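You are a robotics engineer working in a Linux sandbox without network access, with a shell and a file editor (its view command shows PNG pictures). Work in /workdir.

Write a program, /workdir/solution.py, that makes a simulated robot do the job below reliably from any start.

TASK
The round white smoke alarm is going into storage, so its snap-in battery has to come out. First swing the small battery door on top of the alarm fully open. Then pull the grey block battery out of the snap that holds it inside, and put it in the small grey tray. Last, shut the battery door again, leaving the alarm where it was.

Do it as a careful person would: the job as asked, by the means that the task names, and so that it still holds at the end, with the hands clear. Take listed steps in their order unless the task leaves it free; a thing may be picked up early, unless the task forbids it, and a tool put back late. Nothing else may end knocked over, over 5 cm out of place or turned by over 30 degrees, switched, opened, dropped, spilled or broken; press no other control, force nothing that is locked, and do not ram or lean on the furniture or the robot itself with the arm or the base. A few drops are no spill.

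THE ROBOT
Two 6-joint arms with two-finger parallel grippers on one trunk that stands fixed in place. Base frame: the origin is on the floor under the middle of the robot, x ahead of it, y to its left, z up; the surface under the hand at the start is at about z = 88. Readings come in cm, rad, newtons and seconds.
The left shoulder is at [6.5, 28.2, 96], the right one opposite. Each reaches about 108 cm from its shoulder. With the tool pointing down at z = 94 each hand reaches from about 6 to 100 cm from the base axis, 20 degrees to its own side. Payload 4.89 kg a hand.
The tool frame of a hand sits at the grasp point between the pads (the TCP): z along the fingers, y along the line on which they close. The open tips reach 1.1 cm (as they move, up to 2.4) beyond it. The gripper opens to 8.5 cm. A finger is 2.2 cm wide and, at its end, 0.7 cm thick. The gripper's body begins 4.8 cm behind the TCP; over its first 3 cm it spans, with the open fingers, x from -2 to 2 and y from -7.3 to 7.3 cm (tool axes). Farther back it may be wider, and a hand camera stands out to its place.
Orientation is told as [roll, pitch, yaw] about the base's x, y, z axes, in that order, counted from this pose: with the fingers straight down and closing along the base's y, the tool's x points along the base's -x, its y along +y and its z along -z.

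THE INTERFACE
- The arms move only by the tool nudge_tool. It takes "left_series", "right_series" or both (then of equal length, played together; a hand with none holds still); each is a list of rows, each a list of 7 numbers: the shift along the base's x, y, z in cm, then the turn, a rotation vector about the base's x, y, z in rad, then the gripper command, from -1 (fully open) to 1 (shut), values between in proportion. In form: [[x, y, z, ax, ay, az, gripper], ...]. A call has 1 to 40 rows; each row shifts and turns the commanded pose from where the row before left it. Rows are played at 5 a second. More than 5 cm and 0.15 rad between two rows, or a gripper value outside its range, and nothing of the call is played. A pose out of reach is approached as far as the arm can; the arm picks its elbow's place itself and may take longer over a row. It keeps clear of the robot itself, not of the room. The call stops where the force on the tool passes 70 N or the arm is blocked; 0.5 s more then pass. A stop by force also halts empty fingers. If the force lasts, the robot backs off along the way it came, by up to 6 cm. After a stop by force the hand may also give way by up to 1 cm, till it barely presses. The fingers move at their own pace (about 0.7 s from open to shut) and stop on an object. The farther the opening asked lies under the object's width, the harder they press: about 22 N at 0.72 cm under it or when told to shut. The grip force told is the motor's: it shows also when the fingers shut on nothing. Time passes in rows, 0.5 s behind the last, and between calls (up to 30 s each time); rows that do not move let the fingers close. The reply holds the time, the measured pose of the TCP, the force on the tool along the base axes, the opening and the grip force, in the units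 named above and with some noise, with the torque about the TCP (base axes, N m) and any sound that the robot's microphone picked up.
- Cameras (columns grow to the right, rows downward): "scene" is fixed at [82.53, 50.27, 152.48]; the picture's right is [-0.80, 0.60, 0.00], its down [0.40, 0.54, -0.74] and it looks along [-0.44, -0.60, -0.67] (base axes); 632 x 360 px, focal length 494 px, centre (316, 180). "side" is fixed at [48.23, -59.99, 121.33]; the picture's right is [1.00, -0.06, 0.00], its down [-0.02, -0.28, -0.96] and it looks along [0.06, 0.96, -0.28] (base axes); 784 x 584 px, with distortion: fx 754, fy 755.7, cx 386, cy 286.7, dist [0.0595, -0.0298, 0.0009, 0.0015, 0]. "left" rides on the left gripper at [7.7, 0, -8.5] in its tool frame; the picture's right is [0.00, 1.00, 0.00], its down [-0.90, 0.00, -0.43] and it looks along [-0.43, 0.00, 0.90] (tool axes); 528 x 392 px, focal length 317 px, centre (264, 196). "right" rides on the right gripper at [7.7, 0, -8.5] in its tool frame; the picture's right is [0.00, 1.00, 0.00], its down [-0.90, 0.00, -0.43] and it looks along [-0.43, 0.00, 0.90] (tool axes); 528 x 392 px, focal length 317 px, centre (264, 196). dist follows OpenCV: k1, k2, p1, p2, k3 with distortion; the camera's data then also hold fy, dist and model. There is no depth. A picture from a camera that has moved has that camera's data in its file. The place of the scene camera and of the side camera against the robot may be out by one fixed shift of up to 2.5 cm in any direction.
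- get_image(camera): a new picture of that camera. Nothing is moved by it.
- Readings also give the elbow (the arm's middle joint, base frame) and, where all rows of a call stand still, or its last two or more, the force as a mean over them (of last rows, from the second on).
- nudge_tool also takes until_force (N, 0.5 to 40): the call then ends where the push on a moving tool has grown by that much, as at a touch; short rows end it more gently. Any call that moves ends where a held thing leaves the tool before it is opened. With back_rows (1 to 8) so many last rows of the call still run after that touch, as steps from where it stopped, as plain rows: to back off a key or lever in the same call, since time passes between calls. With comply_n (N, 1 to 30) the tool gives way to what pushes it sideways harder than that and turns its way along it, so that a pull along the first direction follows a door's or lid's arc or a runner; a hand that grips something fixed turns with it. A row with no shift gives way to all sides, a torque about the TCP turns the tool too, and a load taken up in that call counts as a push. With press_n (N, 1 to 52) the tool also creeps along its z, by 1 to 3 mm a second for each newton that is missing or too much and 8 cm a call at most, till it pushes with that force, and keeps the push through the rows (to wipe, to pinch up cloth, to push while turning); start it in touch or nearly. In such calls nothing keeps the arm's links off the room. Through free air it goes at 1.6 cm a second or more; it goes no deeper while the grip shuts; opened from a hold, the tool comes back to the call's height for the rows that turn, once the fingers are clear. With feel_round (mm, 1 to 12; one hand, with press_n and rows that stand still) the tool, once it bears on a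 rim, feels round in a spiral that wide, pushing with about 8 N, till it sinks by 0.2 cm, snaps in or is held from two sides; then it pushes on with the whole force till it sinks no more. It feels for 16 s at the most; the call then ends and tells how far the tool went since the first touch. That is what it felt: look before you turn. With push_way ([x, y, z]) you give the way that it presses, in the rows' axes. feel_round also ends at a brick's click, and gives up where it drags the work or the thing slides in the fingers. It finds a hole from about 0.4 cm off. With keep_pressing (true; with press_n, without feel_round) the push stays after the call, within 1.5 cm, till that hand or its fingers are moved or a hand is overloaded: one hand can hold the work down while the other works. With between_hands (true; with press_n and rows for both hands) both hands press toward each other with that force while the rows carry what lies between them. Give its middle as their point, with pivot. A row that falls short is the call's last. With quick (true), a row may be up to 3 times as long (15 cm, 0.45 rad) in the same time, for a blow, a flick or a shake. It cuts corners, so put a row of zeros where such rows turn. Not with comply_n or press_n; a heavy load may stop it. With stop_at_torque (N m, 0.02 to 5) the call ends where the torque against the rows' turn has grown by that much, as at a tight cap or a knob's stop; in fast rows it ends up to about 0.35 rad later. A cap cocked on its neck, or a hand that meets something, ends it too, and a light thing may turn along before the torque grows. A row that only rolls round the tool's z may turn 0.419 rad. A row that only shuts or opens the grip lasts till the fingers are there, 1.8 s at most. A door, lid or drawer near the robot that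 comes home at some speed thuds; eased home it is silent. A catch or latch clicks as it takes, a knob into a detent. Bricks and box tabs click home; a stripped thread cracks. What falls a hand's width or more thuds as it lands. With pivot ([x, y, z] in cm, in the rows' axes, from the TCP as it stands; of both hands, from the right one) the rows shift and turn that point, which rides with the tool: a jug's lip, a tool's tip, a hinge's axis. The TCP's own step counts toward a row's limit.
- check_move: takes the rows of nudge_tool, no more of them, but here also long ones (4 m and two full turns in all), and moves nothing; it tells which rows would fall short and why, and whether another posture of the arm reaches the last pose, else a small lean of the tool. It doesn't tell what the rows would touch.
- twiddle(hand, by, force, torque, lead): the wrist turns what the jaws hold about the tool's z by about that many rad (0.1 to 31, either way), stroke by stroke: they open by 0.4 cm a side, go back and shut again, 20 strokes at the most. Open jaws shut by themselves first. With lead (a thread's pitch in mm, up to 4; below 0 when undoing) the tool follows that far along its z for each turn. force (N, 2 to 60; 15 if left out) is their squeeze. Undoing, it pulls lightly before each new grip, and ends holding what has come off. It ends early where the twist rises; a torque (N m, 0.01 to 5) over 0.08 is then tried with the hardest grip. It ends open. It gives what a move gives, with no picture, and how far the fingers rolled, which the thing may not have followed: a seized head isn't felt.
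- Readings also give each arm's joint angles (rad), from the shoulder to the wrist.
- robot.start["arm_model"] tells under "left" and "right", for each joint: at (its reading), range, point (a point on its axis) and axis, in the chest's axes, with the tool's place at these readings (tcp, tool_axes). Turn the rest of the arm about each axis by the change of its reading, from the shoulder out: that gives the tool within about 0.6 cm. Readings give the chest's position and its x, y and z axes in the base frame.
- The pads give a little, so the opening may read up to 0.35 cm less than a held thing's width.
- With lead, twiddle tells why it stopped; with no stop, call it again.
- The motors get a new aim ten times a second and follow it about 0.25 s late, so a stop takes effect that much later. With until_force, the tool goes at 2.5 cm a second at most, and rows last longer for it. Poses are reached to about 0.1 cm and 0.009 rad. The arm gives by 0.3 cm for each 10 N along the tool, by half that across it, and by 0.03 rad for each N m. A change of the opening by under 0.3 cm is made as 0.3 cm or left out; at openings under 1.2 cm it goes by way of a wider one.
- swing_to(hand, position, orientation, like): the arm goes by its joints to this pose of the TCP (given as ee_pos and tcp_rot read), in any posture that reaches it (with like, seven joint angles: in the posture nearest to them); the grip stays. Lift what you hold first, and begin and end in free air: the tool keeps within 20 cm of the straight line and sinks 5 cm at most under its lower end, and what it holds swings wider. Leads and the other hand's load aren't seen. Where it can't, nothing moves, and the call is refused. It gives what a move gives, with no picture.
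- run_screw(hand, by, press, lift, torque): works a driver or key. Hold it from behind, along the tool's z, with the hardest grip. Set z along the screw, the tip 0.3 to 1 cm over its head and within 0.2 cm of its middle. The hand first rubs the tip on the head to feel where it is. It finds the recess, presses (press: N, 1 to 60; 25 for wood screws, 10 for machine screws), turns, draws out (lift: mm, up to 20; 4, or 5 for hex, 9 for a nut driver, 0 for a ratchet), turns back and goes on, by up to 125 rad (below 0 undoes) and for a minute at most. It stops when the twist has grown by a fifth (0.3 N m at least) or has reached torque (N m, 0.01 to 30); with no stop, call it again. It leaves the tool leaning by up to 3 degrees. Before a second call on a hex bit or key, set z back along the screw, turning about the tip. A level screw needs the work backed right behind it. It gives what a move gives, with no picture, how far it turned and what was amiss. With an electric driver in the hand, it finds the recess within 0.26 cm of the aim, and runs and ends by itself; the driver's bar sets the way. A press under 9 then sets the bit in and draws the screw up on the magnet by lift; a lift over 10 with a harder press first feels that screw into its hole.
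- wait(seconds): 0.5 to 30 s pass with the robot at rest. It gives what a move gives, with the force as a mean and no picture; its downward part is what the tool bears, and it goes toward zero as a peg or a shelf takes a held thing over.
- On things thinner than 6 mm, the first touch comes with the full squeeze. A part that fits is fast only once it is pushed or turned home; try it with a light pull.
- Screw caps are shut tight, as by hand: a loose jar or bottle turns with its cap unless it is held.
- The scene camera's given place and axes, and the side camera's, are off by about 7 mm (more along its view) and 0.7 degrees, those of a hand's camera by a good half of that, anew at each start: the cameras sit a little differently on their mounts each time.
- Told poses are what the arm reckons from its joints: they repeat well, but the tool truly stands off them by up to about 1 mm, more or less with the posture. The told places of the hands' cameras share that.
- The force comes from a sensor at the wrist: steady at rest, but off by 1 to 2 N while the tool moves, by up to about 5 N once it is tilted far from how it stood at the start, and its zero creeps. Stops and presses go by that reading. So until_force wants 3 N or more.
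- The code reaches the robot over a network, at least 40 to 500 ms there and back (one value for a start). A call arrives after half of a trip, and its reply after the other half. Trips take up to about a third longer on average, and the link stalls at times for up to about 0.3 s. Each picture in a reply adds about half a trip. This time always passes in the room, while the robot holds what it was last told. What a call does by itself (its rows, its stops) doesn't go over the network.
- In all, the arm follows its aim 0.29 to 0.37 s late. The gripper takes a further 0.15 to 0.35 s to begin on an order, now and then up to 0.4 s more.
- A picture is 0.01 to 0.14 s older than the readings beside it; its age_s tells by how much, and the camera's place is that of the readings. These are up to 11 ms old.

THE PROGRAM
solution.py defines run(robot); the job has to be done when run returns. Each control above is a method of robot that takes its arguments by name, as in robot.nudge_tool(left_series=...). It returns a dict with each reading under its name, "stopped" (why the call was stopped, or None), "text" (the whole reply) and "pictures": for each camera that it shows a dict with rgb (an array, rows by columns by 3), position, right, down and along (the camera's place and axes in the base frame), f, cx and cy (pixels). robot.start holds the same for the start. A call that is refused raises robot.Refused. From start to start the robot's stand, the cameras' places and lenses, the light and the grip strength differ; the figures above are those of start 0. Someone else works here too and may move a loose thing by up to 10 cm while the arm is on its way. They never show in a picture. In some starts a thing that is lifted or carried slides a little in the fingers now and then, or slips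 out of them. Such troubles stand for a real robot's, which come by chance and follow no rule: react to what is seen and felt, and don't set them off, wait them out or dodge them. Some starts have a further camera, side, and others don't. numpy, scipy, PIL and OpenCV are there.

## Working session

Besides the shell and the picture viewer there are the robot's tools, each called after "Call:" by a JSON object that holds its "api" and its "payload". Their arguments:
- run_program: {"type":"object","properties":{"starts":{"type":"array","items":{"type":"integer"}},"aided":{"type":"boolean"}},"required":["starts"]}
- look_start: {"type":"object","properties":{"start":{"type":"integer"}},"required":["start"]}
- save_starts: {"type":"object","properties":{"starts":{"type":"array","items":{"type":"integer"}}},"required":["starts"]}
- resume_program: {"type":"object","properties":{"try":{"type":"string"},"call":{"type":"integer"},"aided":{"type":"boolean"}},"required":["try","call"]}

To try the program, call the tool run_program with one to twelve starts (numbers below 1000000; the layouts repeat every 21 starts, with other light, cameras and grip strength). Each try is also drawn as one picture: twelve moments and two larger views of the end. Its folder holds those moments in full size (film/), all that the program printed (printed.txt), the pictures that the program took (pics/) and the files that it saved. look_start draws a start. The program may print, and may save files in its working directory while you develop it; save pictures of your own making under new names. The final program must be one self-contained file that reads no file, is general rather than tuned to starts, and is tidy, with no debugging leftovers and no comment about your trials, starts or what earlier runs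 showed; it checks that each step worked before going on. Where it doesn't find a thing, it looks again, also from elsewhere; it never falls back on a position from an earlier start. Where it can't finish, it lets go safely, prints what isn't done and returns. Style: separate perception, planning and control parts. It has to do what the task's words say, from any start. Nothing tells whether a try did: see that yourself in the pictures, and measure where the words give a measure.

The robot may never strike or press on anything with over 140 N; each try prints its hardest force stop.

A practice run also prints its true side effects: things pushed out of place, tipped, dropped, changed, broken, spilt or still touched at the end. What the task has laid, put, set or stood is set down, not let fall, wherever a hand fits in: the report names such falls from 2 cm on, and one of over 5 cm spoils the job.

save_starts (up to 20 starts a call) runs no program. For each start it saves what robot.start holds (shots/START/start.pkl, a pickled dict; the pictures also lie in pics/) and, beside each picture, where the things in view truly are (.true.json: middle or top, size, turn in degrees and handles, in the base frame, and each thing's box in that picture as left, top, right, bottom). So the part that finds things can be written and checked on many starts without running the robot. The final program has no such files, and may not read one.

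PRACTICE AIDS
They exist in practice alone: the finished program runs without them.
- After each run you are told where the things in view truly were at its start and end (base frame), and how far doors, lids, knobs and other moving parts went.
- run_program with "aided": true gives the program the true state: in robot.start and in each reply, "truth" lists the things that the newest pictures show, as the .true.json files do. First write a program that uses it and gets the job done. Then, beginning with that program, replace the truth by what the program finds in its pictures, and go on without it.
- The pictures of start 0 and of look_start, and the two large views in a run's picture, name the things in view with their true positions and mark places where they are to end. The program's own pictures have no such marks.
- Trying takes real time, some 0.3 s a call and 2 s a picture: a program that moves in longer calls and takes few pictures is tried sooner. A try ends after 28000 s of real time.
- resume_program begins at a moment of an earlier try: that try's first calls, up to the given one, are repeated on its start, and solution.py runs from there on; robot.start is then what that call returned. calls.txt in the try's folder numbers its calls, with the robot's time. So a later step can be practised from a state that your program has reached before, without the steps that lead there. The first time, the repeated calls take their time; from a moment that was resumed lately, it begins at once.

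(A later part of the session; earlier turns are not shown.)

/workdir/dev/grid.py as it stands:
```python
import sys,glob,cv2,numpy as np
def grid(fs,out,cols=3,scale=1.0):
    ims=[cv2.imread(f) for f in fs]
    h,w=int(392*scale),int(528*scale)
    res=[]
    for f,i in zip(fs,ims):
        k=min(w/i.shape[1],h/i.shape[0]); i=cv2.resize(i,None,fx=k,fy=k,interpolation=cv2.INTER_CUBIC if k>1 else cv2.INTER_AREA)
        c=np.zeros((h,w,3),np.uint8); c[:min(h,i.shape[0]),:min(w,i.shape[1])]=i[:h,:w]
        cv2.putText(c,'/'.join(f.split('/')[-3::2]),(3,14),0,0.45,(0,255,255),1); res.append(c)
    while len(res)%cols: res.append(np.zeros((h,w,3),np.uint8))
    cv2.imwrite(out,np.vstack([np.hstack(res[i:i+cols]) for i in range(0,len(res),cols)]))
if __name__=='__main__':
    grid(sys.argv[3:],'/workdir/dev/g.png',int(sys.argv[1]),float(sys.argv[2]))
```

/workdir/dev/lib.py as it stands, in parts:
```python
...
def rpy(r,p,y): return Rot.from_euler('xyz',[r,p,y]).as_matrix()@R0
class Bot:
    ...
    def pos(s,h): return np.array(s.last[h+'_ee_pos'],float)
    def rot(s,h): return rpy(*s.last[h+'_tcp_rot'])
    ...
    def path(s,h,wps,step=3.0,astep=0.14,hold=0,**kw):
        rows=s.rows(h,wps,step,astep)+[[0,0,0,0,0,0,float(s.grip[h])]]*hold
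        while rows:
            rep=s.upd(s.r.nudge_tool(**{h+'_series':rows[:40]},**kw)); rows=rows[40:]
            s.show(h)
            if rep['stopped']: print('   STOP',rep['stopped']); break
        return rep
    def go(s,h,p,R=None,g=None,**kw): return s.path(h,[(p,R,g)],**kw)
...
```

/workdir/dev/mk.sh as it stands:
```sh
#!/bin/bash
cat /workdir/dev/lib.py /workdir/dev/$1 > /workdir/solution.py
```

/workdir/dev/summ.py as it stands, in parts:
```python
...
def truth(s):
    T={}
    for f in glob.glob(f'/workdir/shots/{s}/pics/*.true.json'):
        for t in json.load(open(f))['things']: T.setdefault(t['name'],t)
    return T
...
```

```bash
cd /workdir; d=$(ls -d runs/* | tail -1); python3 dev/grid.py 3 1.2 $(ls $d/pics/*.png | tail -7 ) $d/film/11*; grep -v -e '^right_' -e '^left_' -e '^chest' $d/printed.txt
```

```text
t=50.7 right p=[62.72, 6.93, 97.54] r=[0.0, -0.396, -0.001] F=[-0.4, -0.5, -0.5] T=[0.08, -0.11, 0.04] gap=6.24 gf=0.0 door=119.9 alarm=[63.1, 6.9, 90.5] 1.0 0 [] []
t=52.7 right p=[64.4, 6.98, 93.92] r=[0.002, -0.408, -0.002] F=[-0.6, -0.8, -0.2] T=[0.13, -0.13, 0.06] gap=6.24 gf=0.0 door=119.9 alarm=[63.1, 6.9, 90.5] 1.0 0 [] []
t=55.1 right p=[64.36, 6.88, 93.84] r=[0.0, -0.396, 0.002] F=[0.3, -0.1, 0.1] T=[0.05, 0.01, 0.02] gap=4.59 gf=21.7 door=119.9 alarm=[63.1, 6.9, 90.5] 1.0 0 [] []
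[ 0.         -1.56459577 -1.94988206]
t=57.4 left p=[61.91, 22.77, 101.16] r=[-0.955, -0.002, 0.002] F=[-0.2, 0.3, -0.4] T=[0.01, -0.08, 0.0] gap=0.0 gf=17.4 door=119.9 alarm=[63.1, 6.9, 90.5] 1.0 0 [] []
t=59.8 left p=[61.91, 14.73, 94.55] r=[-0.965, 0.0, -0.002] F=[-0.5, 0.8, -0.6] T=[-0.06, -0.1, 0.03] gap=0.0 gf=17.4 door=120.0 alarm=[63.1, 6.9, 90.5] 1.0 0 [] []
t=61.7 left p=[61.93, 12.76, 93.75] r=[-0.961, 0.007, -0.002] F=[-0.1, -0.2, -1.1] T=[-0.03, -0.06, 0.0] gap=0.0 gf=18.2 door=120.0 alarm=[63.1, 6.9, 90.5] 1.0 0 [] []
time: 61.7
left joints allow a turn about the tool's z of: [2.793, -3.142]
t=65.8 left p=[61.95, 12.79, 93.09] r=[-0.96, -0.005, -0.002] F=[0.4, -0.4, 0.5] T=[0.0, -0.08, -0.02] gap=0.0 gf=18.0 door=120.0 alarm=[63.1, 6.9, 90.5] 1.0 0 [] []
   STOP stopped in row 12 (left hand): the force on the tool changed by as much as was asked; the commanded pose now lies on the row's line, as far along as the tool got
time: 65.8
left joints allow a turn about the tool's z of: [2.793, -3.142]
stopped in row 12 (left hand): the force on the tool changed by as much as was asked; the commanded pose now lies on the row's line, as far along as the tool got
t=67.9 left p=[61.96, 12.81, 93.08] r=[-0.965, 0.0, 0.005] F=[-1.0, -0.3, 5.0] T=[-0.09, -0.09, 0.01] gap=0.0 gf=17.0 door=120.0 alarm=[63.1, 6.9, 90.5] 1.0 0 [] []
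time: 67.9
left joints allow a turn about the tool's z of: [2.793, -3.142]
t=69.6 right p=[64.36, 6.88, 93.85] r=[0.0, -0.396, 0.002] F=[0.7, 0.0, -2.9] T=[0.06, 0.06, 0.02] gap=4.59 gf=21.3 door=120.0 alarm=[63.1, 6.9, 90.6] 1.0 0 [] []
t=69.6 left p=[61.96, 12.81, 93.08] r=[-0.965, 0.0, 0.005] F=[-0.4, -0.3, 5.3] T=[-0.07, -0.05, -0.06] gap=0.0 gf=17.8 door=120.0 alarm=[63.1, 6.9, 90.6] 1.0 0 [] []
{'name': 'old nine volt battery', 'centre': [65.5, 6.9, 92.1], 'size': [2.6, 4.6, 1.7], 'yaw': 1.0, 'tilt': 0, 'foot_top_z': [91.3, 93.0]}
t=71.3 right p=[64.32, 6.89, 94.13] r=[0.0, -0.396, 0.002] F=[-0.3, -0.5, -1.5] T=[0.09, -0.12, 0.03] gap=4.59 gf=22.2 door=120.0 alarm=[63.1, 6.9, 90.5] 1.0 0 ['heard: pop'] []
t=71.3 left p=[61.97, 12.81, 93.08] r=[-0.965, 0.0, 0.005] F=[-0.5, -0.5, 5.1] T=[-0.07, -0.07, -0.03] gap=0.0 gf=17.3 door=120.0 alarm=[63.1, 6.9, 90.5] 1.0 0 ['heard: pop'] []
{'name': 'old nine volt battery', 'centre': [65.5, 6.9, 92.4], 'size': [2.6, 4.6, 1.7], 'yaw': 1.0, 'tilt': 0, 'foot_top_z': [91.5, 93.2]}
t=73.0 right p=[64.3, 6.9, 94.29] r=[0.0, -0.396, 0.002] F=[0.0, -0.9, -1.3] T=[0.14, -0.06, 0.04] gap=4.59 gf=21.5 door=120.0 alarm=[63.1, 6.9, 90.5] 1.0 0 [] []
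t=73.0 left p=[61.97, 12.81, 93.08] r=[-0.965, 0.0, 0.005] F=[-0.3, -0.5, 5.2] T=[-0.05, -0.07, -0.05] gap=0.0 gf=17.4 door=120.0 alarm=[63.1, 6.9, 90.5] 1.0 0 [] []
{'name': 'old nine volt battery', 'centre': [65.4, 6.9, 92.5], 'size': [2.6, 4.6, 1.7], 'yaw': 1.0, 'tilt': 0, 'foot_top_z': [91.7, 93.4]}
t=74.6 right p=[64.28, 6.86, 94.44] r=[0.0, -0.396, 0.002] F=[0.5, -0.9, -1.3] T=[0.16, 0.0, 0.05] gap=4.59 gf=21.8 door=120.0 alarm=[63.1, 6.9, 90.5] 1.0 0 [] []
t=74.6 left p=[61.97, 12.81, 93.08] r=[-0.965, 0.0, 0.005] F=[-0.4, -0.6, 5.0] T=[-0.06, -0.09, -0.02] gap=0.0 gf=17.6 door=120.0 alarm=[63.1, 6.9, 90.5] 1.0 0 [] []
{'name': 'old nine volt battery', 'centre': [65.4, 6.9, 92.7], 'size': [2.6, 4.6, 1.7], 'yaw': 1.0, 'tilt': 0, 'foot_top_z': [91.8, 93.5]}
t=76.4 right p=[64.31, 6.87, 94.57] r=[0.0, -0.396, 0.002] F=[0.0, -0.5, -1.6] T=[0.1, -0.08, 0.02] gap=4.59 gf=21.6 door=120.0 alarm=[63.1, 6.9, 90.5] 1.0 0 [] []
t=76.4 left p=[61.97, 12.81, 93.08] r=[-0.965, 0.0, 0.005] F=[-0.4, -0.4, 5.1] T=[-0.06, -0.1, -0.01] gap=0.0 gf=17.9 door=120.0 alarm=[63.1, 6.9, 90.5] 1.0 0 [] []
{'name': 'old nine volt battery', 'centre': [65.4, 6.9, 92.8], 'size': [2.6, 4.6, 1.7], 'yaw': 1.0, 'tilt': 0, 'foot_top_z': [92.0, 93.7]}
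t=78.1 right p=[64.28, 6.86, 94.67] r=[0.0, -0.396, 0.002] F=[0.3, -0.3, -1.8] T=[0.05, -0.06, 0.0] gap=4.59 gf=21.8 door=120.0 alarm=[63.1, 6.9, 90.5] 1.0 0 [] []
t=78.1 left p=[61.97, 12.81, 93.08] r=[-0.965, 0.0, 0.005] F=[-0.3, -0.3, 5.0] T=[-0.08, -0.09, -0.03] gap=0.0 gf=17.8 door=120.0 alarm=[63.1, 6.9, 90.5] 1.0 0 [] []
{'name': 'old nine volt battery', 'centre': [65.4, 6.9, 92.9], 'size': [2.6, 4.6, 1.7], 'yaw': 1.0, 'tilt': 0, 'foot_top_z': [92.1, 93.8]}
t=79.8 right p=[64.35, 6.94, 94.87] r=[0.0, -0.396, 0.002] F=[0.5, -0.6, -1.3] T=[0.09, 0.0, 0.03] gap=4.59 gf=21.7 door=120.0 alarm=[63.1, 6.9, 90.5] 1.0 0 [] []
t=79.8 left p=[61.97, 12.81, 93.08] r=[-0.965, 0.0, 0.005] F=[-0.1, 0.0, 5.0] T=[-0.11, -0.08, -0.04] gap=0.0 gf=17.5 door=120.0 alarm=[63.1, 6.9, 90.5] 1.0 0 [] []
{'name': 'old nine volt battery', 'centre': [65.5, 7.0, 93.1], 'size': [2.6, 4.6, 1.7], 'yaw': 1.0, 'tilt': 0, 'foot_top_z': [92.3, 94.0]}
t=81.5 right p=[64.32, 6.96, 95.04] r=[0.0, -0.396, 0.002] F=[0.8, -0.1, -1.0] T=[0.02, 0.04, 0.0] gap=4.59 gf=22.0 door=120.0 alarm=[63.1, 6.9, 90.5] 1.0 0 [] []
t=81.5 left p=[61.98, 12.81, 93.08] r=[-0.965, 0.0, 0.005] F=[0.0, -0.1, 5.0] T=[-0.09, -0.08, -0.03] gap=0.0 gf=18.0 door=120.0 alarm=[63.1, 6.9, 90.5] 1.0 0 [] []
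{'name': 'old nine volt battery', 'centre': [65.5, 7.0, 93.3], 'size': [2.6, 4.6, 1.7], 'yaw': 1.0, 'tilt': 0, 'foot_top_z': [92.4, 94.1]}
time: 81.5
right joints allow a turn about the tool's z of: [2.443, -3.491]
```

View /workdir/dev/g.png

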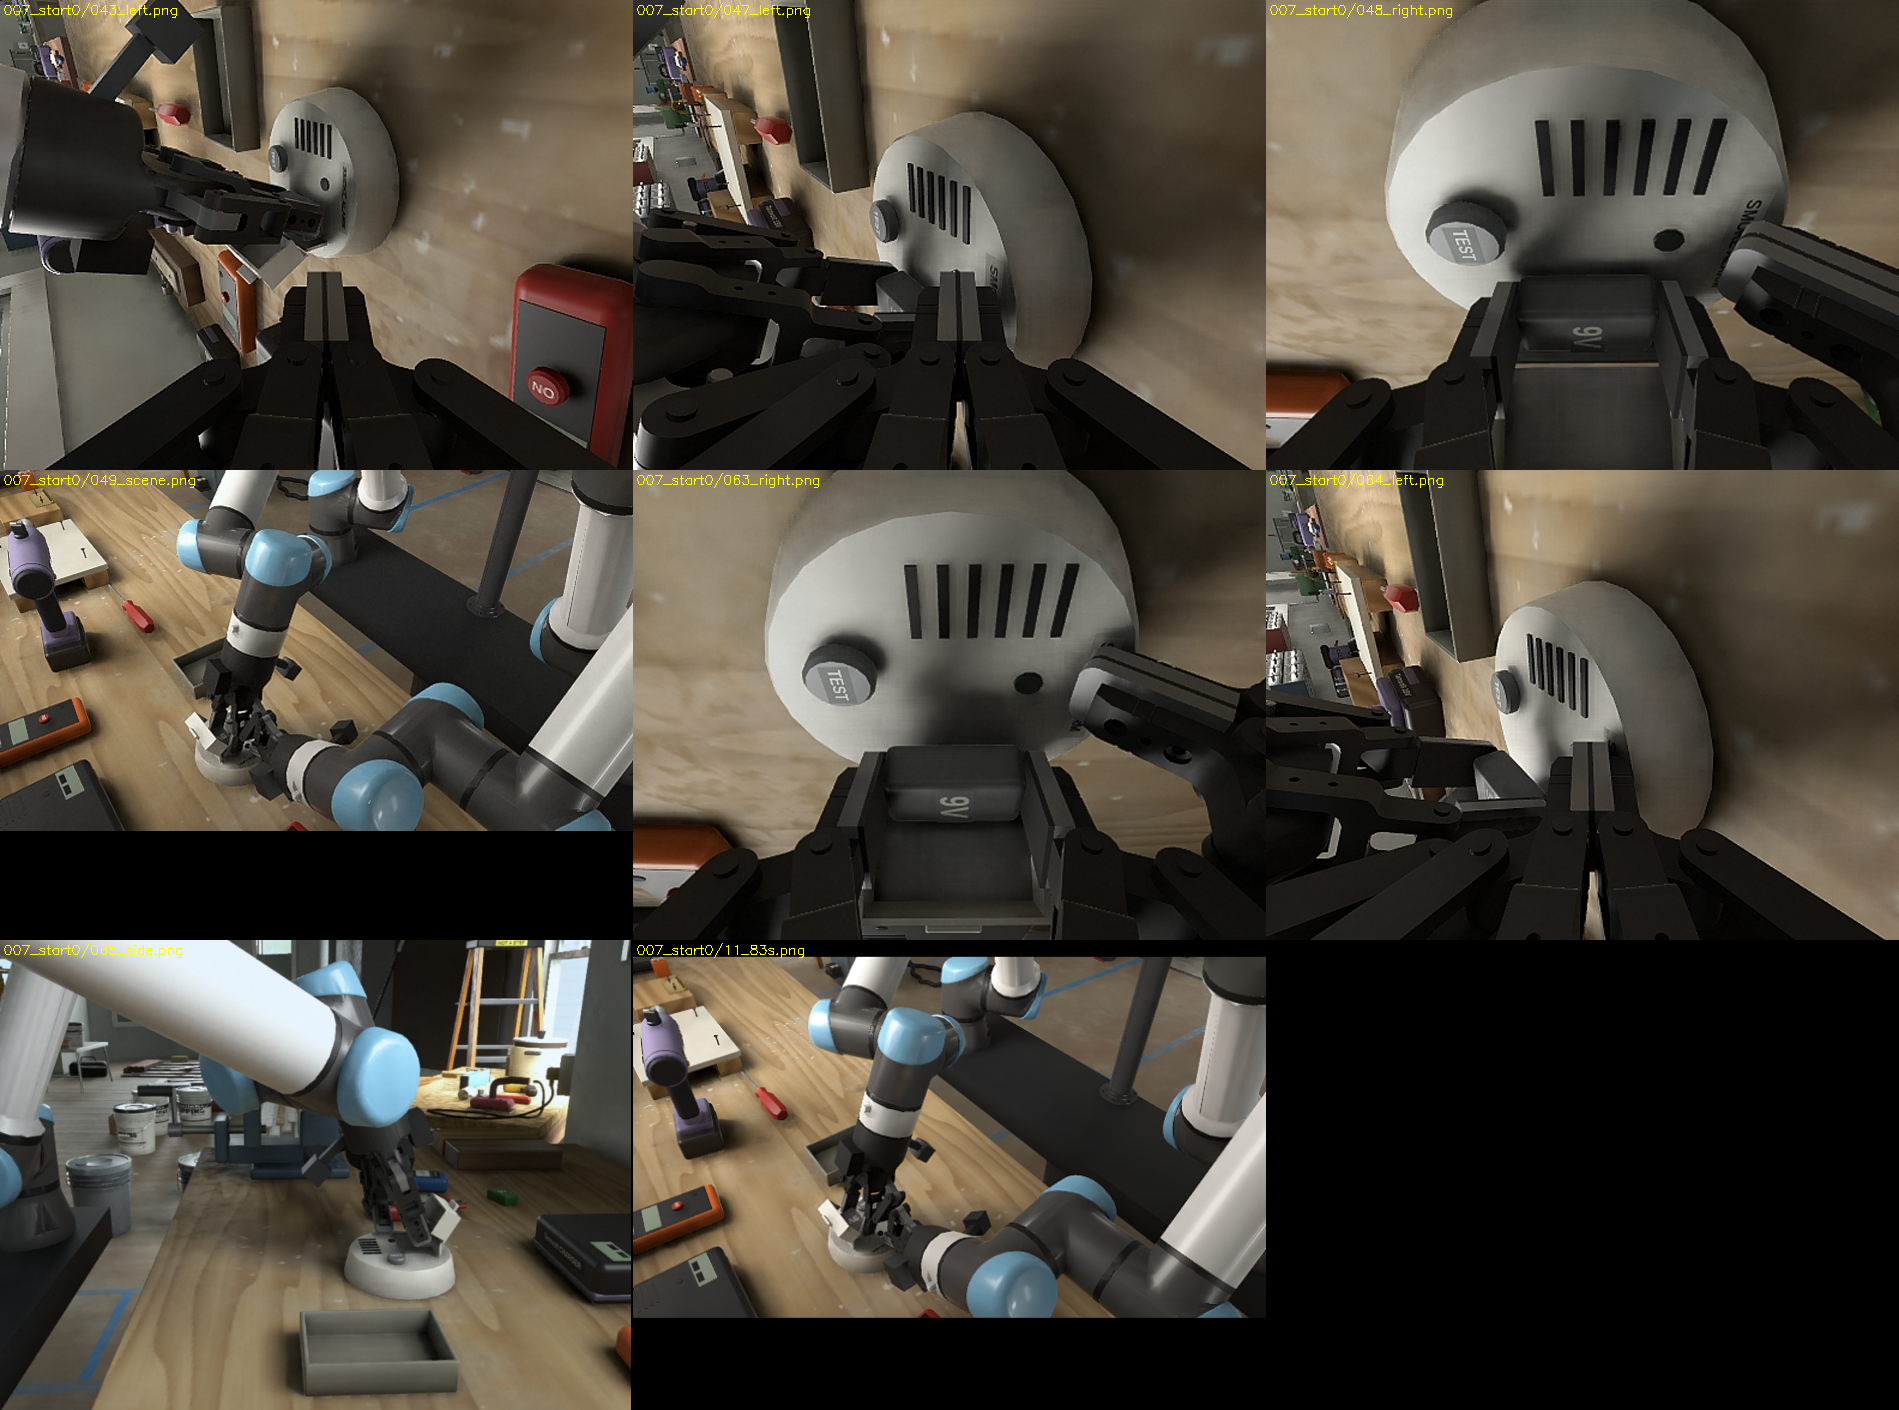

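```bash
cd /workdir; cat > dev/e6.py <<'E'
def Ry(a): return Rot.from_rotvec([0,a,0]).as_matrix()
def Rz(a): return Rot.from_rotvec([0,0,a]).as_matrix()
def gcmd(gap): return 1-2*gap/8.5
CAM=np.array([7.7,0,-8.5]); ALONG=np.array([-0.43,0,0.903])
LOG=open('log.txt','w')
class B2(Bot):
    def __init__(s,r):
        s.seen={}; s.data=[]; super().__init__(r)
    def upd(s,rep):
        super().upd(rep)
        for n in ('smoke alarm','screw tray'):
            if n in s.truth:
                c=np.array(s.truth[n]['centre'])
                if n in s.seen and np.linalg.norm(c-s.seen[n])>0.5: print('MOVED',n,s.seen[n],c,s.truth[n]['yaw'],'t',s.last['time'],s.last['left_ee_pos'],s.last['right_ee_pos'])
                s.seen[n]=c
        return rep
    def show(s,h):
        l=s.last
        d=s.truth.get('smoke alarm battery door',{}).get('now'); a=s.truth.get('smoke alarm',{}); bt=s.truth.get('old nine volt battery',{})
        print(f"t={l['time']} {h} p={l[h+'_ee_pos']} r={l[h+'_tcp_rot']} F={l[h+'_ft_force']} gap={l[h+'_finger_gap']} gf={l[h+'_finger_force']} door={d} alarm={a.get('centre')} {a.get('yaw')} {a.get('tilt')} bat={bt.get('centre')} {bt.get('yaw')} {bt.get('tilt')}",[x for x in l['text'].split('\n') if 'heard' in x],file=LOG,flush=True)
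    def pic(s,cam,tag=''):
        p=super().pic(cam)
        s.data.append(dict(tag=tag,cam=cam,pic=p,truth=dict(s.truth),last={k:v for k,v in s.last.items() if k not in('pictures','truth')}))
        pickle.dump(s.data,open('data.pkl','wb'))
    def view(s,h,T,dist,pitch,yaw,tag):
        R=rpy(0,pitch,yaw); s.go(h,T-R@(dist*ALONG+CAM),R,hold=2); s.pic(h,tag)
def run(robot):
    b=B2(robot)
    def alarm():
        t=b.truth['smoke alarm']; A=np.array(t['centre']); A[2]=88; return A,np.radians(t['yaw'])
    def strokes(h,angles):
        A,yaw=alarm(); Z=Rz(yaw); H=np.array([4.2,0,5.2]); pad=np.array([-2.4,0,-0.5])
        for i,(a0,a1) in enumerate(zip(angles,angles[1:])):
            R=rpy(0,-0.6 if a1>a0 else -0.6+np.radians(a0-a1),0); z=R[:,2]
            P=H+Ry(np.radians(a0))@pad-1.4*z
            if i==0: b.go(h,A+Z@(P-6*z),Z@R,g=gcmd(7.9))
            b.go(h,A+Z@P,Z@R,g=gcmd(7.9),step=1)
            b.go(h,A+Z@P,Z@R,g=gcmd(5.8),hold=2)
            wps=[]
            for a in np.linspace(0,a1-a0,9)[1:]:
                Q=Ry(np.radians(a)); wps.append((A+Z@(H+Q@(P-H)),Z@Q@R,None))
            b.path(h,wps,hold=2)
            b.go(h,b.pos(h),None,g=gcmd(7.9),hold=2)
        b.go(h,b.pos(h)-6*b.rot(h)[:,2],None,g=-1)
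    PL,PR=[50,32,120],[48,-22,120]
    b.go('right',PR,rpy(0,0,0)); b.pic('right','park')
    b.go('left',PL,rpy(0,0,0)); b.pic('left','park'); b.pic('scene','park')
    for pitch,yaw in ((0.1,0),(-0.2,0.8),(-0.2,-1.0),(-0.5,0)):
        A,ay=alarm(); b.view('left',A+[0,0,3.2],21,pitch,ay+yaw,'cal')
    strokes('left',(0,40,80,121.5))
    A,ay=alarm(); b.view('left',A+[1,0,4],23,-0.2,ay,'open'); b.view('left',A+[1,0,4],23,-0.4,ay-1.3,'openside')
    b.go('left',PL,rpy(0,0,0))
    t=b.truth['screw tray']; b.view('right',np.array(t['centre']),30,0.2,0,'tray')
    for pitch,yaw in ((0.1,0),(-0.2,1.0),(-0.2,-0.6),(-0.5,0)):
        A,ay=alarm(); b.view('right',A+[0,0,3.2],22,pitch,ay+yaw,'cal')
    h='right'; A,ay=alarm(); Z=Rz(ay)
    R=rpy(0,-0.45,ay); z=R[:,2]
    P=A+Z@[2.1,0,3.95]-2.2*z
    b.go(h,P-4*z,R,g=gcmd(6.2)); b.pic(h,'pregrip')
    b.go(h,P,R,step=0.7)
    b.go(h,P,R,g=1,hold=3)
    L=rpy(-0.96,0,ay)
    C=A+Z@[-1.2,4.3,3.2]-(2.4*L[:,2]+0.7*L[:,1])
    b.go('left',C+Z@[0,10,8],L,g=1)
    b.path('left',[(C+Z@[0,2,1.5],L,None),(C+[0,0,0.6],L,None)],step=1.5,hold=1)
    b.go('left',C+[0,0,-0.6],L,step=0.1,until_force=6)
    b.upd(robot.nudge_tool(left_series=[[0,0,-0.1,0,0,0,1]]*3)); b.show('left')
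    b.go(h,P+[0,0,0.8],R,step=0.1,hold=3); b.pic(h,'pulled')
    b.path('left',[(C+Z@[0,1,1],L,None),(C+Z@[0,10,8],L,None),(PL,rpy(0,0,0),-1)])
    b.go(h,P+[0,0,0.8]-3*z,R,step=1)
    t=b.truth['screw tray']; T=np.array(t['centre']); T[2]=88
    R2=rpy(0,-0.45,np.radians(t['yaw'])+np.pi/2)
    off=R.T@(A+Z@[2.4,0,3.2]-P)
    rep=b.go(h,T+[0,0,7]-R2@off,R2,step=2,hold=2); b.pic(h,'hover')
    if rep['stopped'] or b.last['right_finger_gap']<3:
        print('LOST',rep['stopped'],b.truth.get('old nine volt battery'));
    else:
        t=b.truth['screw tray']; T=np.array(t['centre']); T[2]=88
        R2=rpy(0,-0.45,np.radians(t['yaw'])+np.pi/2)
        b.path(h,[(T+[0,0,7]-R2@off,R2,None),(T+[0,0,1.5]-R2@off,R2,None)],step=1.5,hold=1)
        b.go(h,T+[0,0,-0.2]-R2@off,R2,step=0.15,until_force=3)
        print('place z',(b.pos(h)+R2@off)[2])
        b.go(h,b.pos(h),None,g=gcmd(5.8),hold=2)
    b.go(h,b.pos(h)+[0,0,7],None); b.grip[h]=-1
    b.view('right',T+[0,0,1.5],26,0.3,np.pi/2,'placed')
    b.go('right',PR,rpy(0,0,0))
    A,ay=alarm(); b.view('left',A+[1,0,4],23,-0.2,ay,'empty')
    strokes('left',(120,80,40,3))
    A,ay=alarm(); Z=Rz(ay)
    b.go('left',A+Z@[1.6,0,8.7],rpy(0,0,ay),g=1,hold=3)
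    b.go('left',A+Z@[1.6,0,7.2],rpy(0,0,ay),step=0.1,until_force=5)
    print('door z',b.pos('left')[2]-2.4)
    b.go('left',b.pos('left')+[0,0,4],None); b.grip['left']=-1
    b.view('left',A+[1,0,4],23,-0.2,ay,'shut'); b.view('left',A+[1,0,4],23,-0.4,ay-1.3,'shutside')
    b.go('left',PL,rpy(0,0,0))
E
dev/mk.sh e6.py
```

```text
(no output)
```

Call:
{"api": "run_program", "payload": {"starts": [1,2,3], "aided": true}}

```text
start 1: the program ran to its end; ended at 180 s after 87 calls; force stops 0; side effects: none; picture: runs/008_start1/film.png
truly, at the start (base frame, cm): smoke alarm battery door middle [74.9, 7.0, 92.8], turned to -0.0 degrees (shut 0.0, open 120.0); smoke alarm middle [73.0, 7.0, 90.5], turned 0.0 degrees; old nine volt battery middle [75.4, 7.0, 92.1], turned 0.0 degrees; screw tray middle [67.0, -11.0, 89.5], turned 0.0 degrees; vise jaw middle [54.5, 52.0, 97.0], slid to 0.0 (shut 0.0, open 6.6); laser measure clear key middle [78.3, 39.7, 91.3], slid to -0.0 (shut 0.0, open 0.4); vise handle middle [43.5, 52.0, 97.9], turned to 0.0 degrees (shut 0.0, open 2970.0); laser measure measure key middle [80.6, 39.2, 91.3], slid to -0.0 (shut 0.0, open 0.4); voltage tester power key middle [77.5, 25.7, 91.1], slid to -0.0 (shut 0.0, open 0.4); laser measure middle [82.0, 39.0, 89.4], turned -100.0 degrees; voltage tester middle [80.7, 26.3, 89.3], turned -80.0 degrees; cross head screwdriver middle [73.0, -38.0, 89.4], turned 3.0 degrees; smoke alarm test key middle [71.8, 3.6, 91.6], slid to -0.0 (shut 0.0, open 0.4); cordless driver middle [86.9, -32.8, 101.7], turned 170.0 degrees; plinth block middle [80.0, 58.0, 92.0], turned 85.0 degrees; battery pack middle [87.0, -32.0, 90.3], turned 170.0 degrees
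truly, at the end (base frame, cm): smoke alarm battery door middle [74.9, 7.2, 92.8], turned to -0.0 degrees (shut 0.0, open 120.0); smoke alarm middle [73.0, 7.1, 90.5], turned 0.0 degrees; old nine volt battery middle [67.0, -11.0, 89.2], turned 90.0 degrees; screw tray middle [67.0, -11.0, 89.5], turned 0.0 degrees; vise handle middle [43.5, 52.0, 97.9], turned to 0.0 degrees (shut 0.0, open 2970.0); vise jaw middle [54.5, 52.0, 97.0], slid to 0.0 (shut 0.0, open 6.6); voltage tester power key middle [77.5, 25.7, 91.1], slid to -0.0 (shut 0.0, open 0.4); cross head screwdriver middle [73.0, -38.0, 89.4], turned 3.0 degrees; laser measure clear key middle [78.3, 39.7, 91.3], slid to -0.0 (shut 0.0, open 0.4); laser measure measure key middle [80.6, 39.2, 91.3], slid to -0.0 (shut 0.0, open 0.4); voltage tester middle [80.7, 26.3, 89.3], turned -80.0 degrees; cordless driver middle [86.9, -32.8, 101.7], turned 170.0 degrees; laser measure middle [82.0, 39.0, 89.4], turned -100.0 degrees
truly, parts that move: smoke alarm battery door turns from 0 (shut) to 120 (open) degrees: -0 at the start, -0 to 120 on the way, -0 at the end; vise jaw slides from 0 (shut) to 66 (open) mm: 0 at the start, 0 to 0 on the way, 0 at the end; laser measure clear key slides from 0 (shut) to 4 (open) mm: -0 at the start, -0 to -0 on the way, -0 at the end; vise handle turns from 0 (shut) to 2970 (open) degrees: 0 at the start, 0 to 0 on the way, 0 at the end; laser measure measure key slides from 0 (shut) to 4 (open) mm: -0 at the start, -0 to -0 on the way, -0 at the end; voltage tester power key slides from 0 (shut) to 4 (open) mm: -0 at the start, -0 to -0 on the way, -0 at the end; smoke alarm test key slides from 0 (shut) to 4 (open) mm: -0 at the start, -0 to -0 on the way, -0 at the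 end; stud finder power key slides from 0 (shut) to 4 (open) mm: -0 at the start, -0 to -0 on the way, -0 at the end
   STOP stopped in row 13 (left hand): the force on the tool changed by as much as was asked; the commanded pose now lies on the row's line, as far along as the tool got
   STOP stopped in row 8 (right hand): the force on the tool changed by as much as was asked; the commanded pose now lies on the row's line, as far along as the tool got
place z 88.74901637482411
   STOP stopped in row 14 (left hand): the force on the tool changed by as much as was asked; the commanded pose now lies on the row's line, as far along as the tool got
door z 93.35

start 2: the program ran to its end; ended at 167 s after 87 calls; force stops 0; side effects: none; picture: runs/008_start2/film.png
truly, at the start (base frame, cm): smoke alarm battery door middle [69.9, 7.0, 92.8], turned to -0.0 degrees (shut 0.0, open 120.0); smoke alarm middle [68.0, 7.0, 90.5], turned 0.0 degrees; screw tray middle [62.0, -11.0, 89.5], turned 0.0 degrees; vise jaw middle [49.5, 52.0, 97.0], slid to 0.0 (shut 0.0, open 6.6); vise handle middle [38.5, 52.0, 97.9], turned to 0.0 degrees (shut 0.0, open 2970.0); driver direction switch middle [81.8, -30.7, 104.9], slid to 0.0 (shut 0.0, open 0.8); driver clutch middle [81.5, -35.0, 111.9], turned to 120.0 degrees (shut 0.0, open 120.0); smoke alarm test key middle [66.8, 3.6, 91.6], slid to -0.0 (shut 0.0, open 0.4); cordless driver middle [81.9, -32.8, 101.7], turned 170.0 degrees; voltage tester power key middle [72.5, 25.7, 91.1], slid to -0.0 (shut 0.0, open 0.4); cross head screwdriver middle [68.0, -38.0, 89.4], turned 3.0 degrees; laser measure clear key middle [73.3, 39.7, 91.3], slid to -0.0 (shut 0.0, open 0.4); voltage tester middle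 [75.7, 26.3, 89.3], turned -80.0 degrees; laser measure measure key middle [75.6, 39.2, 91.3], slid to -0.0 (shut 0.0, open 0.4); laser measure middle [77.0, 39.0, 89.4], turned -100.0 degrees; battery pack middle [82.0, -32.0, 90.3], turned 170.0 degrees
truly, at the end (base frame, cm): smoke alarm battery door middle [70.0, 7.1, 92.8], turned to -0.0 degrees (shut 0.0, open 120.0); smoke alarm middle [68.1, 7.1, 90.5], turned 0.0 degrees; old nine volt battery middle [62.0, -11.0, 89.2], turned 90.0 degrees; screw tray middle [62.0, -11.0, 89.5], turned 0.0 degrees; vise jaw middle [49.5, 52.0, 97.0], slid to 0.0 (shut 0.0, open 6.6); vise handle middle [38.5, 52.0, 97.9], turned to 0.0 degrees (shut 0.0, open 2970.0); driver clutch middle [81.5, -35.0, 111.9], turned to 120.0 degrees (shut 0.0, open 120.0); voltage tester power key middle [72.5, 25.7, 91.1], slid to -0.0 (shut 0.0, open 0.4); laser measure clear key middle [73.3, 39.7, 91.3], slid to -0.0 (shut 0.0, open 0.4); driver direction switch middle [81.8, -30.7, 104.9], slid to 0.0 (shut 0.0, open 0.8); cross head screwdriver middle [68.0, -38.0, 89.4], turned 3.0 degrees; cordless driver middle [81.9, -32.8, 101.7], turned 170.0 degrees; laser measure measure key middle [75.6, 39.2, 91.3], slid to -0.0 (shut 0.0, open 0.4); voltage tester middle [75.7, 26.3, 89.3], turned -80.0 degrees; laser measure middle [77.0, 39.0, 89.4], turned -100.0 degrees; smoke alarm test key middle [66.9, 3.7, 91.6], slid to -0.0 (shut 0.0, open 0.4)
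truly, parts that move: smoke alarm battery door turns from 0 (shut) to 120 (open) degrees: -0 at the start, -0 to 120 on the way, -0 at the end; vise jaw slides from 0 (shut) to 66 (open) mm: 0 at the start, 0 to 0 on the way, 0 at the end; vise handle turns from 0 (shut) to 2970 (open) degrees: 0 at the start, 0 to 0 on the way, 0 at the end; driver direction switch slides from 0 (shut) to 8 (open) mm: 0 at the start, 0 to 0 on the way, 0 at the end; driver clutch turns from 0 (shut) to 120 (open) degrees: 120 at the start, 120 to 120 on the way, 120 at the end; smoke alarm test key slides from 0 (shut) to 4 (open) mm: -0 at the start, -0 to -0 on the way, -0 at the end; voltage tester power key slides from 0 (shut) to 4 (open) mm: -0 at the start, -0 to -0 on the way, -0 at the end; laser measure clear key slides from 0 (shut) to 4 (open) mm: -0 at the start, -0 to -0 on the way, -0 at the end
   STOP stopped in row 12 (left hand): the force on the tool changed by as much as was asked; the commanded pose now lies on the row's line, as far along as the tool got
   STOP stopped in row 9 (right hand): the force on the tool changed by as much as was asked; the commanded pose now lies on the row's line, as far along as the tool got
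place z 88.7290163748241
   STOP stopped in row 15 (left hand): the force on the tool changed by as much as was asked; the commanded pose now lies on the row's line, as far along as the tool got
door z 93.30999999999999

start 3: the program ran to its end; ended at 184 s after 87 calls; force stops 0; side effects: none; picture: runs/008_start3/film.png
truly, at the start (base frame, cm): smoke alarm battery door middle [64.9, 7.0, 92.8], turned to -0.0 degrees (shut 0.0, open 120.0); smoke alarm middle [63.0, 7.0, 90.5], turned 0.0 degrees; old nine volt battery middle [65.4, 7.0, 92.1], turned 0.0 degrees; screw tray middle [57.0, -11.0, 89.5], turned 0.0 degrees; smoke alarm test key middle [61.8, 3.6, 91.6], slid to -0.0 (shut 0.0, open 0.4); cordless driver middle [76.9, -32.8, 101.7], turned 170.0 degrees; cross head screwdriver middle [63.0, -38.0, 89.4], turned 3.0 degrees; vise jaw middle [44.5, 52.0, 97.0], slid to 0.0 (shut 0.0, open 6.6); voltage tester power key middle [67.5, 25.7, 91.1], slid to -0.0 (shut 0.0, open 0.4); vise handle middle [33.5, 52.0, 97.9], turned to 0.0 degrees (shut 0.0, open 2970.0); battery pack middle [77.0, -32.0, 90.3], turned 170.0 degrees; laser measure clear key middle [68.3, 39.7, 91.3], slid to -0.0 (shut 0.0, open 0.4); stud finder power key middle [85.2, -13.8, 91.5], slid to -0.0 (shut 0.0, open 0.4); voltage tester middle [70.7, 26.3, 89.3], turned -80.0 degrees; laser measure measure key middle [70.6, 39.2, 91.3], slid to -0.0 (shut 0.0, open 0.4); stud finder middle [87.0, -14.0, 89.5], turned -95.0 degrees
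truly, at the end (base frame, cm): smoke alarm battery door middle [64.8, 7.2, 92.8], turned to -0.0 degrees (shut 0.0, open 120.0); smoke alarm middle [62.9, 7.2, 90.5], turned 0.0 degrees; old nine volt battery middle [57.0, -11.0, 89.2], turned 90.0 degrees; screw tray middle [57.0, -11.0, 89.5], turned 0.0 degrees; vise jaw middle [44.5, 52.0, 97.0], slid to 0.0 (shut 0.0, open 6.6); driver direction switch middle [76.8, -30.7, 104.9], slid to 0.0 (shut 0.0, open 0.8); vise handle middle [33.5, 52.0, 97.9], turned to 0.0 degrees (shut 0.0, open 2970.0); voltage tester power key middle [67.5, 25.7, 91.1], slid to -0.0 (shut 0.0, open 0.4); cordless driver middle [76.9, -32.8, 101.7], turned 170.0 degrees; laser measure clear key middle [68.3, 39.7, 91.3], slid to -0.0 (shut 0.0, open 0.4); driver trigger middle [76.8, -33.2, 103.1], slid to -0.0 (shut 0.0, open 0.8); cross head screwdriver middle [63.0, -38.0, 89.4], turned 3.0 degrees; laser measure measure key middle [70.6, 39.2, 91.3], slid to -0.0 (shut 0.0, open 0.4); voltage tester middle [70.7, 26.3, 89.3], turned -80.0 degrees; laser measure middle [72.0, 39.0, 89.4], turned -100.0 degrees; smoke alarm test key middle [61.7, 3.8, 91.6], slid to -0.0 (shut 0.0, open 0.4)
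truly, parts that move: smoke alarm battery door turns from 0 (shut) to 120 (open) degrees: -0 at the start, -0 to 120 on the way, -0 at the end; smoke alarm test key slides from 0 (shut) to 4 (open) mm: -0 at the start, -0 to -0 on the way, -0 at the end; vise jaw slides from 0 (shut) to 66 (open) mm: 0 at the start, 0 to 0 on the way, 0 at the end; voltage tester power key slides from 0 (shut) to 4 (open) mm: -0 at the start, -0 to -0 on the way, -0 at the end; vise handle turns from 0 (shut) to 2970 (open) degrees: 0 at the start, 0 to 0 on the way, 0 at the end; laser measure clear key slides from 0 (shut) to 4 (open) mm: -0 at the start, -0 to -0 on the way, -0 at the end; stud finder power key slides from 0 (shut) to 4 (open) mm: -0 at the start, -0 to -0 on the way, -0 at the end; laser measure measure key slides from 0 (shut) to 4 (open) mm: -0 at the start, -0 to -0 on the way, -0 at the end
   STOP stopped in row 12 (left hand): the force on the tool changed by as much as was asked; the commanded pose now lies on the row's line, as far along as the tool got
   STOP stopped in row 11 (right hand): the force on the tool changed by as much as was asked; the commanded pose now lies on the row's line, as far along as the tool got
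place z 88.3690163748241
   STOP stopped in row 14 (left hand): the force on the tool changed by as much as was asked; the commanded pose now lies on the row's line, as far along as the tool got
door z 93.35
```

```bash
cd /workdir; ls runs runs/*start1
```

```text
runs:
003_start0
004_start0
005_start0
006_start0
007_start0
008_start1
008_start2
008_start3

runs/008_start1:
calls.txt
data.pkl
film
film.png
log.txt
pics
printed.txt
solution.py
```

```bash
cd /workdir; cat runs/008_start3/log.txt | cut -c1-230 | sed -n '28,52p'; python3 dev/grid.py 5 0.72 $(ls runs/008_start1/pics/*.png | grep -v 000_)
```

```text
t=80.5 right p=[55.95, 7.13, 100.3] r=[-0.003, -0.503, -0.003] F=[-0.6, 0.7, 0.6] gap=8.52 gf=0.1 door=120.0 alarm=[63.0, 7.1, 90.5] 0.0 0 bat=[65.4, 7.1, 92.1] 0.0 0 []
t=82.8 right p=[62.44, 7.12, 97.52] r=[-0.002, -0.447, 0.002] F=[0.0, 0.4, 0.6] gap=6.24 gf=0.0 door=120.0 alarm=[63.0, 7.1, 90.5] 0.0 0 bat=[65.4, 7.1, 92.1] 0.0 0 []
t=85.7 right p=[64.14, 7.13, 93.94] r=[-0.002, -0.45, 0.002] F=[-0.2, 0.7, 1.0] gap=6.24 gf=0.0 door=120.0 alarm=[63.0, 7.1, 90.5] 0.0 0 bat=[65.4, 7.1, 92.1] 0.0 0 []
t=88.2 right p=[64.13, 7.12, 93.95] r=[0.002, -0.452, -0.002] F=[-0.9, 1.0, 0.6] gap=4.6 gf=31.6 door=120.0 alarm=[63.0, 7.1, 90.6] 0.0 0 bat=[65.4, 7.1, 92.1] 0.0 0 []
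t=91.0 left p=[61.79, 22.99, 101.19] r=[-0.956, 0.002, 0.0] F=[-1.1, -0.5, 1.4] gap=0.0 gf=26.0 door=120.0 alarm=[63.0, 7.1, 90.5] 0.0 0 bat=[65.4, 7.1, 92.1] 0.0 0 ['heard: pop']
t=94.1 left p=[61.8, 12.89, 93.77] r=[-0.962, 0.002, -0.002] F=[-1.0, -0.3, 1.1] gap=0.0 gf=25.2 door=120.0 alarm=[63.0, 7.1, 90.5] 0.0 0 bat=[65.4, 7.1, 92.1] 0.0 0 []
t=97.5 left p=[61.85, 13.03, 93.09] r=[-0.967, 0.0, -0.002] F=[-1.1, -1.3, 2.3] gap=0.0 gf=25.6 door=120.0 alarm=[63.0, 7.1, 90.5] 0.0 0 bat=[65.4, 7.1, 92.1] 0.0 0 []
t=99.1 left p=[61.85, 13.04, 93.08] r=[-0.97, -0.001, -0.002] F=[-2.5, -0.8, 9.6] gap=0.0 gf=25.6 door=120.0 alarm=[63.0, 7.1, 90.5] 0.0 0 bat=[65.4, 7.1, 92.1] 0.0 0 []
t=102.4 right p=[64.06, 7.11, 94.72] r=[0.004, -0.45, -0.002] F=[-0.6, 0.2, 0.0] gap=4.6 gf=32.2 door=120.0 alarm=[63.0, 7.1, 90.5] 0.0 0 bat=[65.3, 7.1, 92.9] 0.0 0 []
t=106.9 left p=[49.98, 31.99, 119.61] r=[-0.004, -0.002, 0.005] F=[-0.1, -0.1, -0.4] gap=8.52 gf=0.0 door=120.0 alarm=[62.9, 7.2, 90.5] 0.0 0 bat=[65.4, 7.1, 92.9] 0.0 0 []
t=108.6 right p=[62.95, 7.04, 97.37] r=[-0.003, -0.445, 0.002] F=[-0.2, 0.4, -0.4] gap=4.6 gf=31.2 door=120.0 alarm=[62.9, 7.2, 90.5] 0.0 0 bat=[64.2, 7.1, 95.5] 0.0 1 []
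t=112.4 right p=[56.84, -12.23, 97.84] r=[-0.002, -0.454, 1.571] F=[0.1, 1.1, -0.2] gap=4.6 gf=31.9 door=120.0 alarm=[62.9, 7.2, 90.5] 0.0 0 bat=[56.9, -11.0, 96.0] 90.0 0 []
t=115.3 right p=[57.07, -12.26, 92.12] r=[-0.002, -0.456, 1.571] F=[-0.4, 0.7, -0.1] gap=4.6 gf=31.7 door=120.0 alarm=[62.9, 7.2, 90.5] 0.0 0 bat=[57.1, -11.0, 90.3] 90.0 0 []
t=118.4 right p=[56.97, -12.3, 91.1] r=[0.003, -0.448, 1.567] F=[0.0, 0.7, 0.3] gap=4.6 gf=31.7 door=120.0 alarm=[62.9, 7.2, 90.5] 0.0 0 bat=[57.0, -11.0, 89.3] 90.0 0 []
t=120.4 right p=[56.97, -12.29, 91.1] r=[0.003, -0.448, 1.567] F=[0.2, 0.5, 0.0] gap=5.8 gf=0.0 door=120.0 alarm=[62.9, 7.2, 90.5] 0.0 0 bat=[57.0, -11.0, 89.2] 90.0 0 []
t=122.1 right p=[56.95, -12.29, 98.07] r=[0.003, -0.447, 1.567] F=[0.3, 0.4, -0.1] gap=5.8 gf=0.0 door=120.0 alarm=[62.9, 7.2, 90.5] 0.0 0 bat=[57.0, -11.0, 89.2] 90.0 0 []
t=124.8 right p=[57.02, -9.85, 104.89] r=[-0.002, 0.3, 1.578] F=[-1.0, 0.4, 0.1] gap=8.48 gf=0.1 door=120.0 alarm=[62.9, 7.2, 90.5] 0.0 0 bat=[57.0, -11.0, 89.2] 90.0 0 []
t=128.9 right p=[48.01, -22.05, 119.98] r=[0.003, 0.002, -0.007] F=[0.0, 0.6, 0.3] gap=8.48 gf=0.1 door=120.0 alarm=[62.9, 7.2, 90.5] 0.0 0 bat=[57.0, -11.0, 89.2] 90.0 0 []
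t=132.6 left p=[59.34, 7.18, 103.59] r=[-0.002, -0.2, 0.002] F=[0.6, 0.0, 0.0] gap=8.52 gf=0.0 door=120.0 alarm=[62.9, 7.2, 90.5] 0.0 0 bat=[57.0, -11.0, 89.2] 90.0 0 []
t=135.2 left p=[68.57, 7.25, 102.9] r=[0.003, 0.096, 0.0] F=[-0.2, -0.1, 0.1] gap=7.92 gf=0.0 door=120.0 alarm=[62.9, 7.2, 90.5] 0.0 0 bat=[57.0, -11.0, 89.2] 90.0 0 []
t=137.7 left p=[68.0, 7.19, 96.95] r=[-0.003, 0.103, 0.0] F=[0.1, -0.2, 0.3] gap=7.92 gf=0.1 door=120.0 alarm=[62.9, 7.2, 90.5] 0.0 0 bat=[57.0, -11.0, 89.2] 90.0 0 []
t=139.3 left p=[67.99, 7.2, 96.99] r=[0.003, 0.096, 0.0] F=[0.1, -0.1, 0.3] gap=6.2 gf=18.3 door=119.8 alarm=[62.9, 7.2, 90.5] 0.0 0 bat=[57.0, -11.0, 89.2] 90.0 0 []
t=143.3 left p=[65.43, 7.17, 96.71] r=[0.0, -0.606, 0.0] F=[0.9, 1.2, 5.5] gap=6.2 gf=18.8 door=79.6 alarm=[63.0, 7.2, 90.5] 0.0 0 bat=[57.0, -11.0, 89.2] 90.0 0 []
t=145.8 left p=[65.43, 7.17, 96.72] r=[0.0, -0.604, 0.0] F=[2.1, -0.1, 0.7] gap=7.96 gf=0.1 door=79.7 alarm=[63.0, 7.2, 90.5] 0.0 0 bat=[57.0, -11.0, 89.2] 90.0 0 []
t=148.0 left p=[66.39, 7.22, 96.6] r=[0.002, 0.102, 0.0] F=[-0.1, -0.2, 0.0] gap=7.96 gf=0.1 door=79.7 alarm=[63.0, 7.2, 90.5] 0.0 0 bat=[57.0, -11.0, 89.2] 90.0 0 []
```

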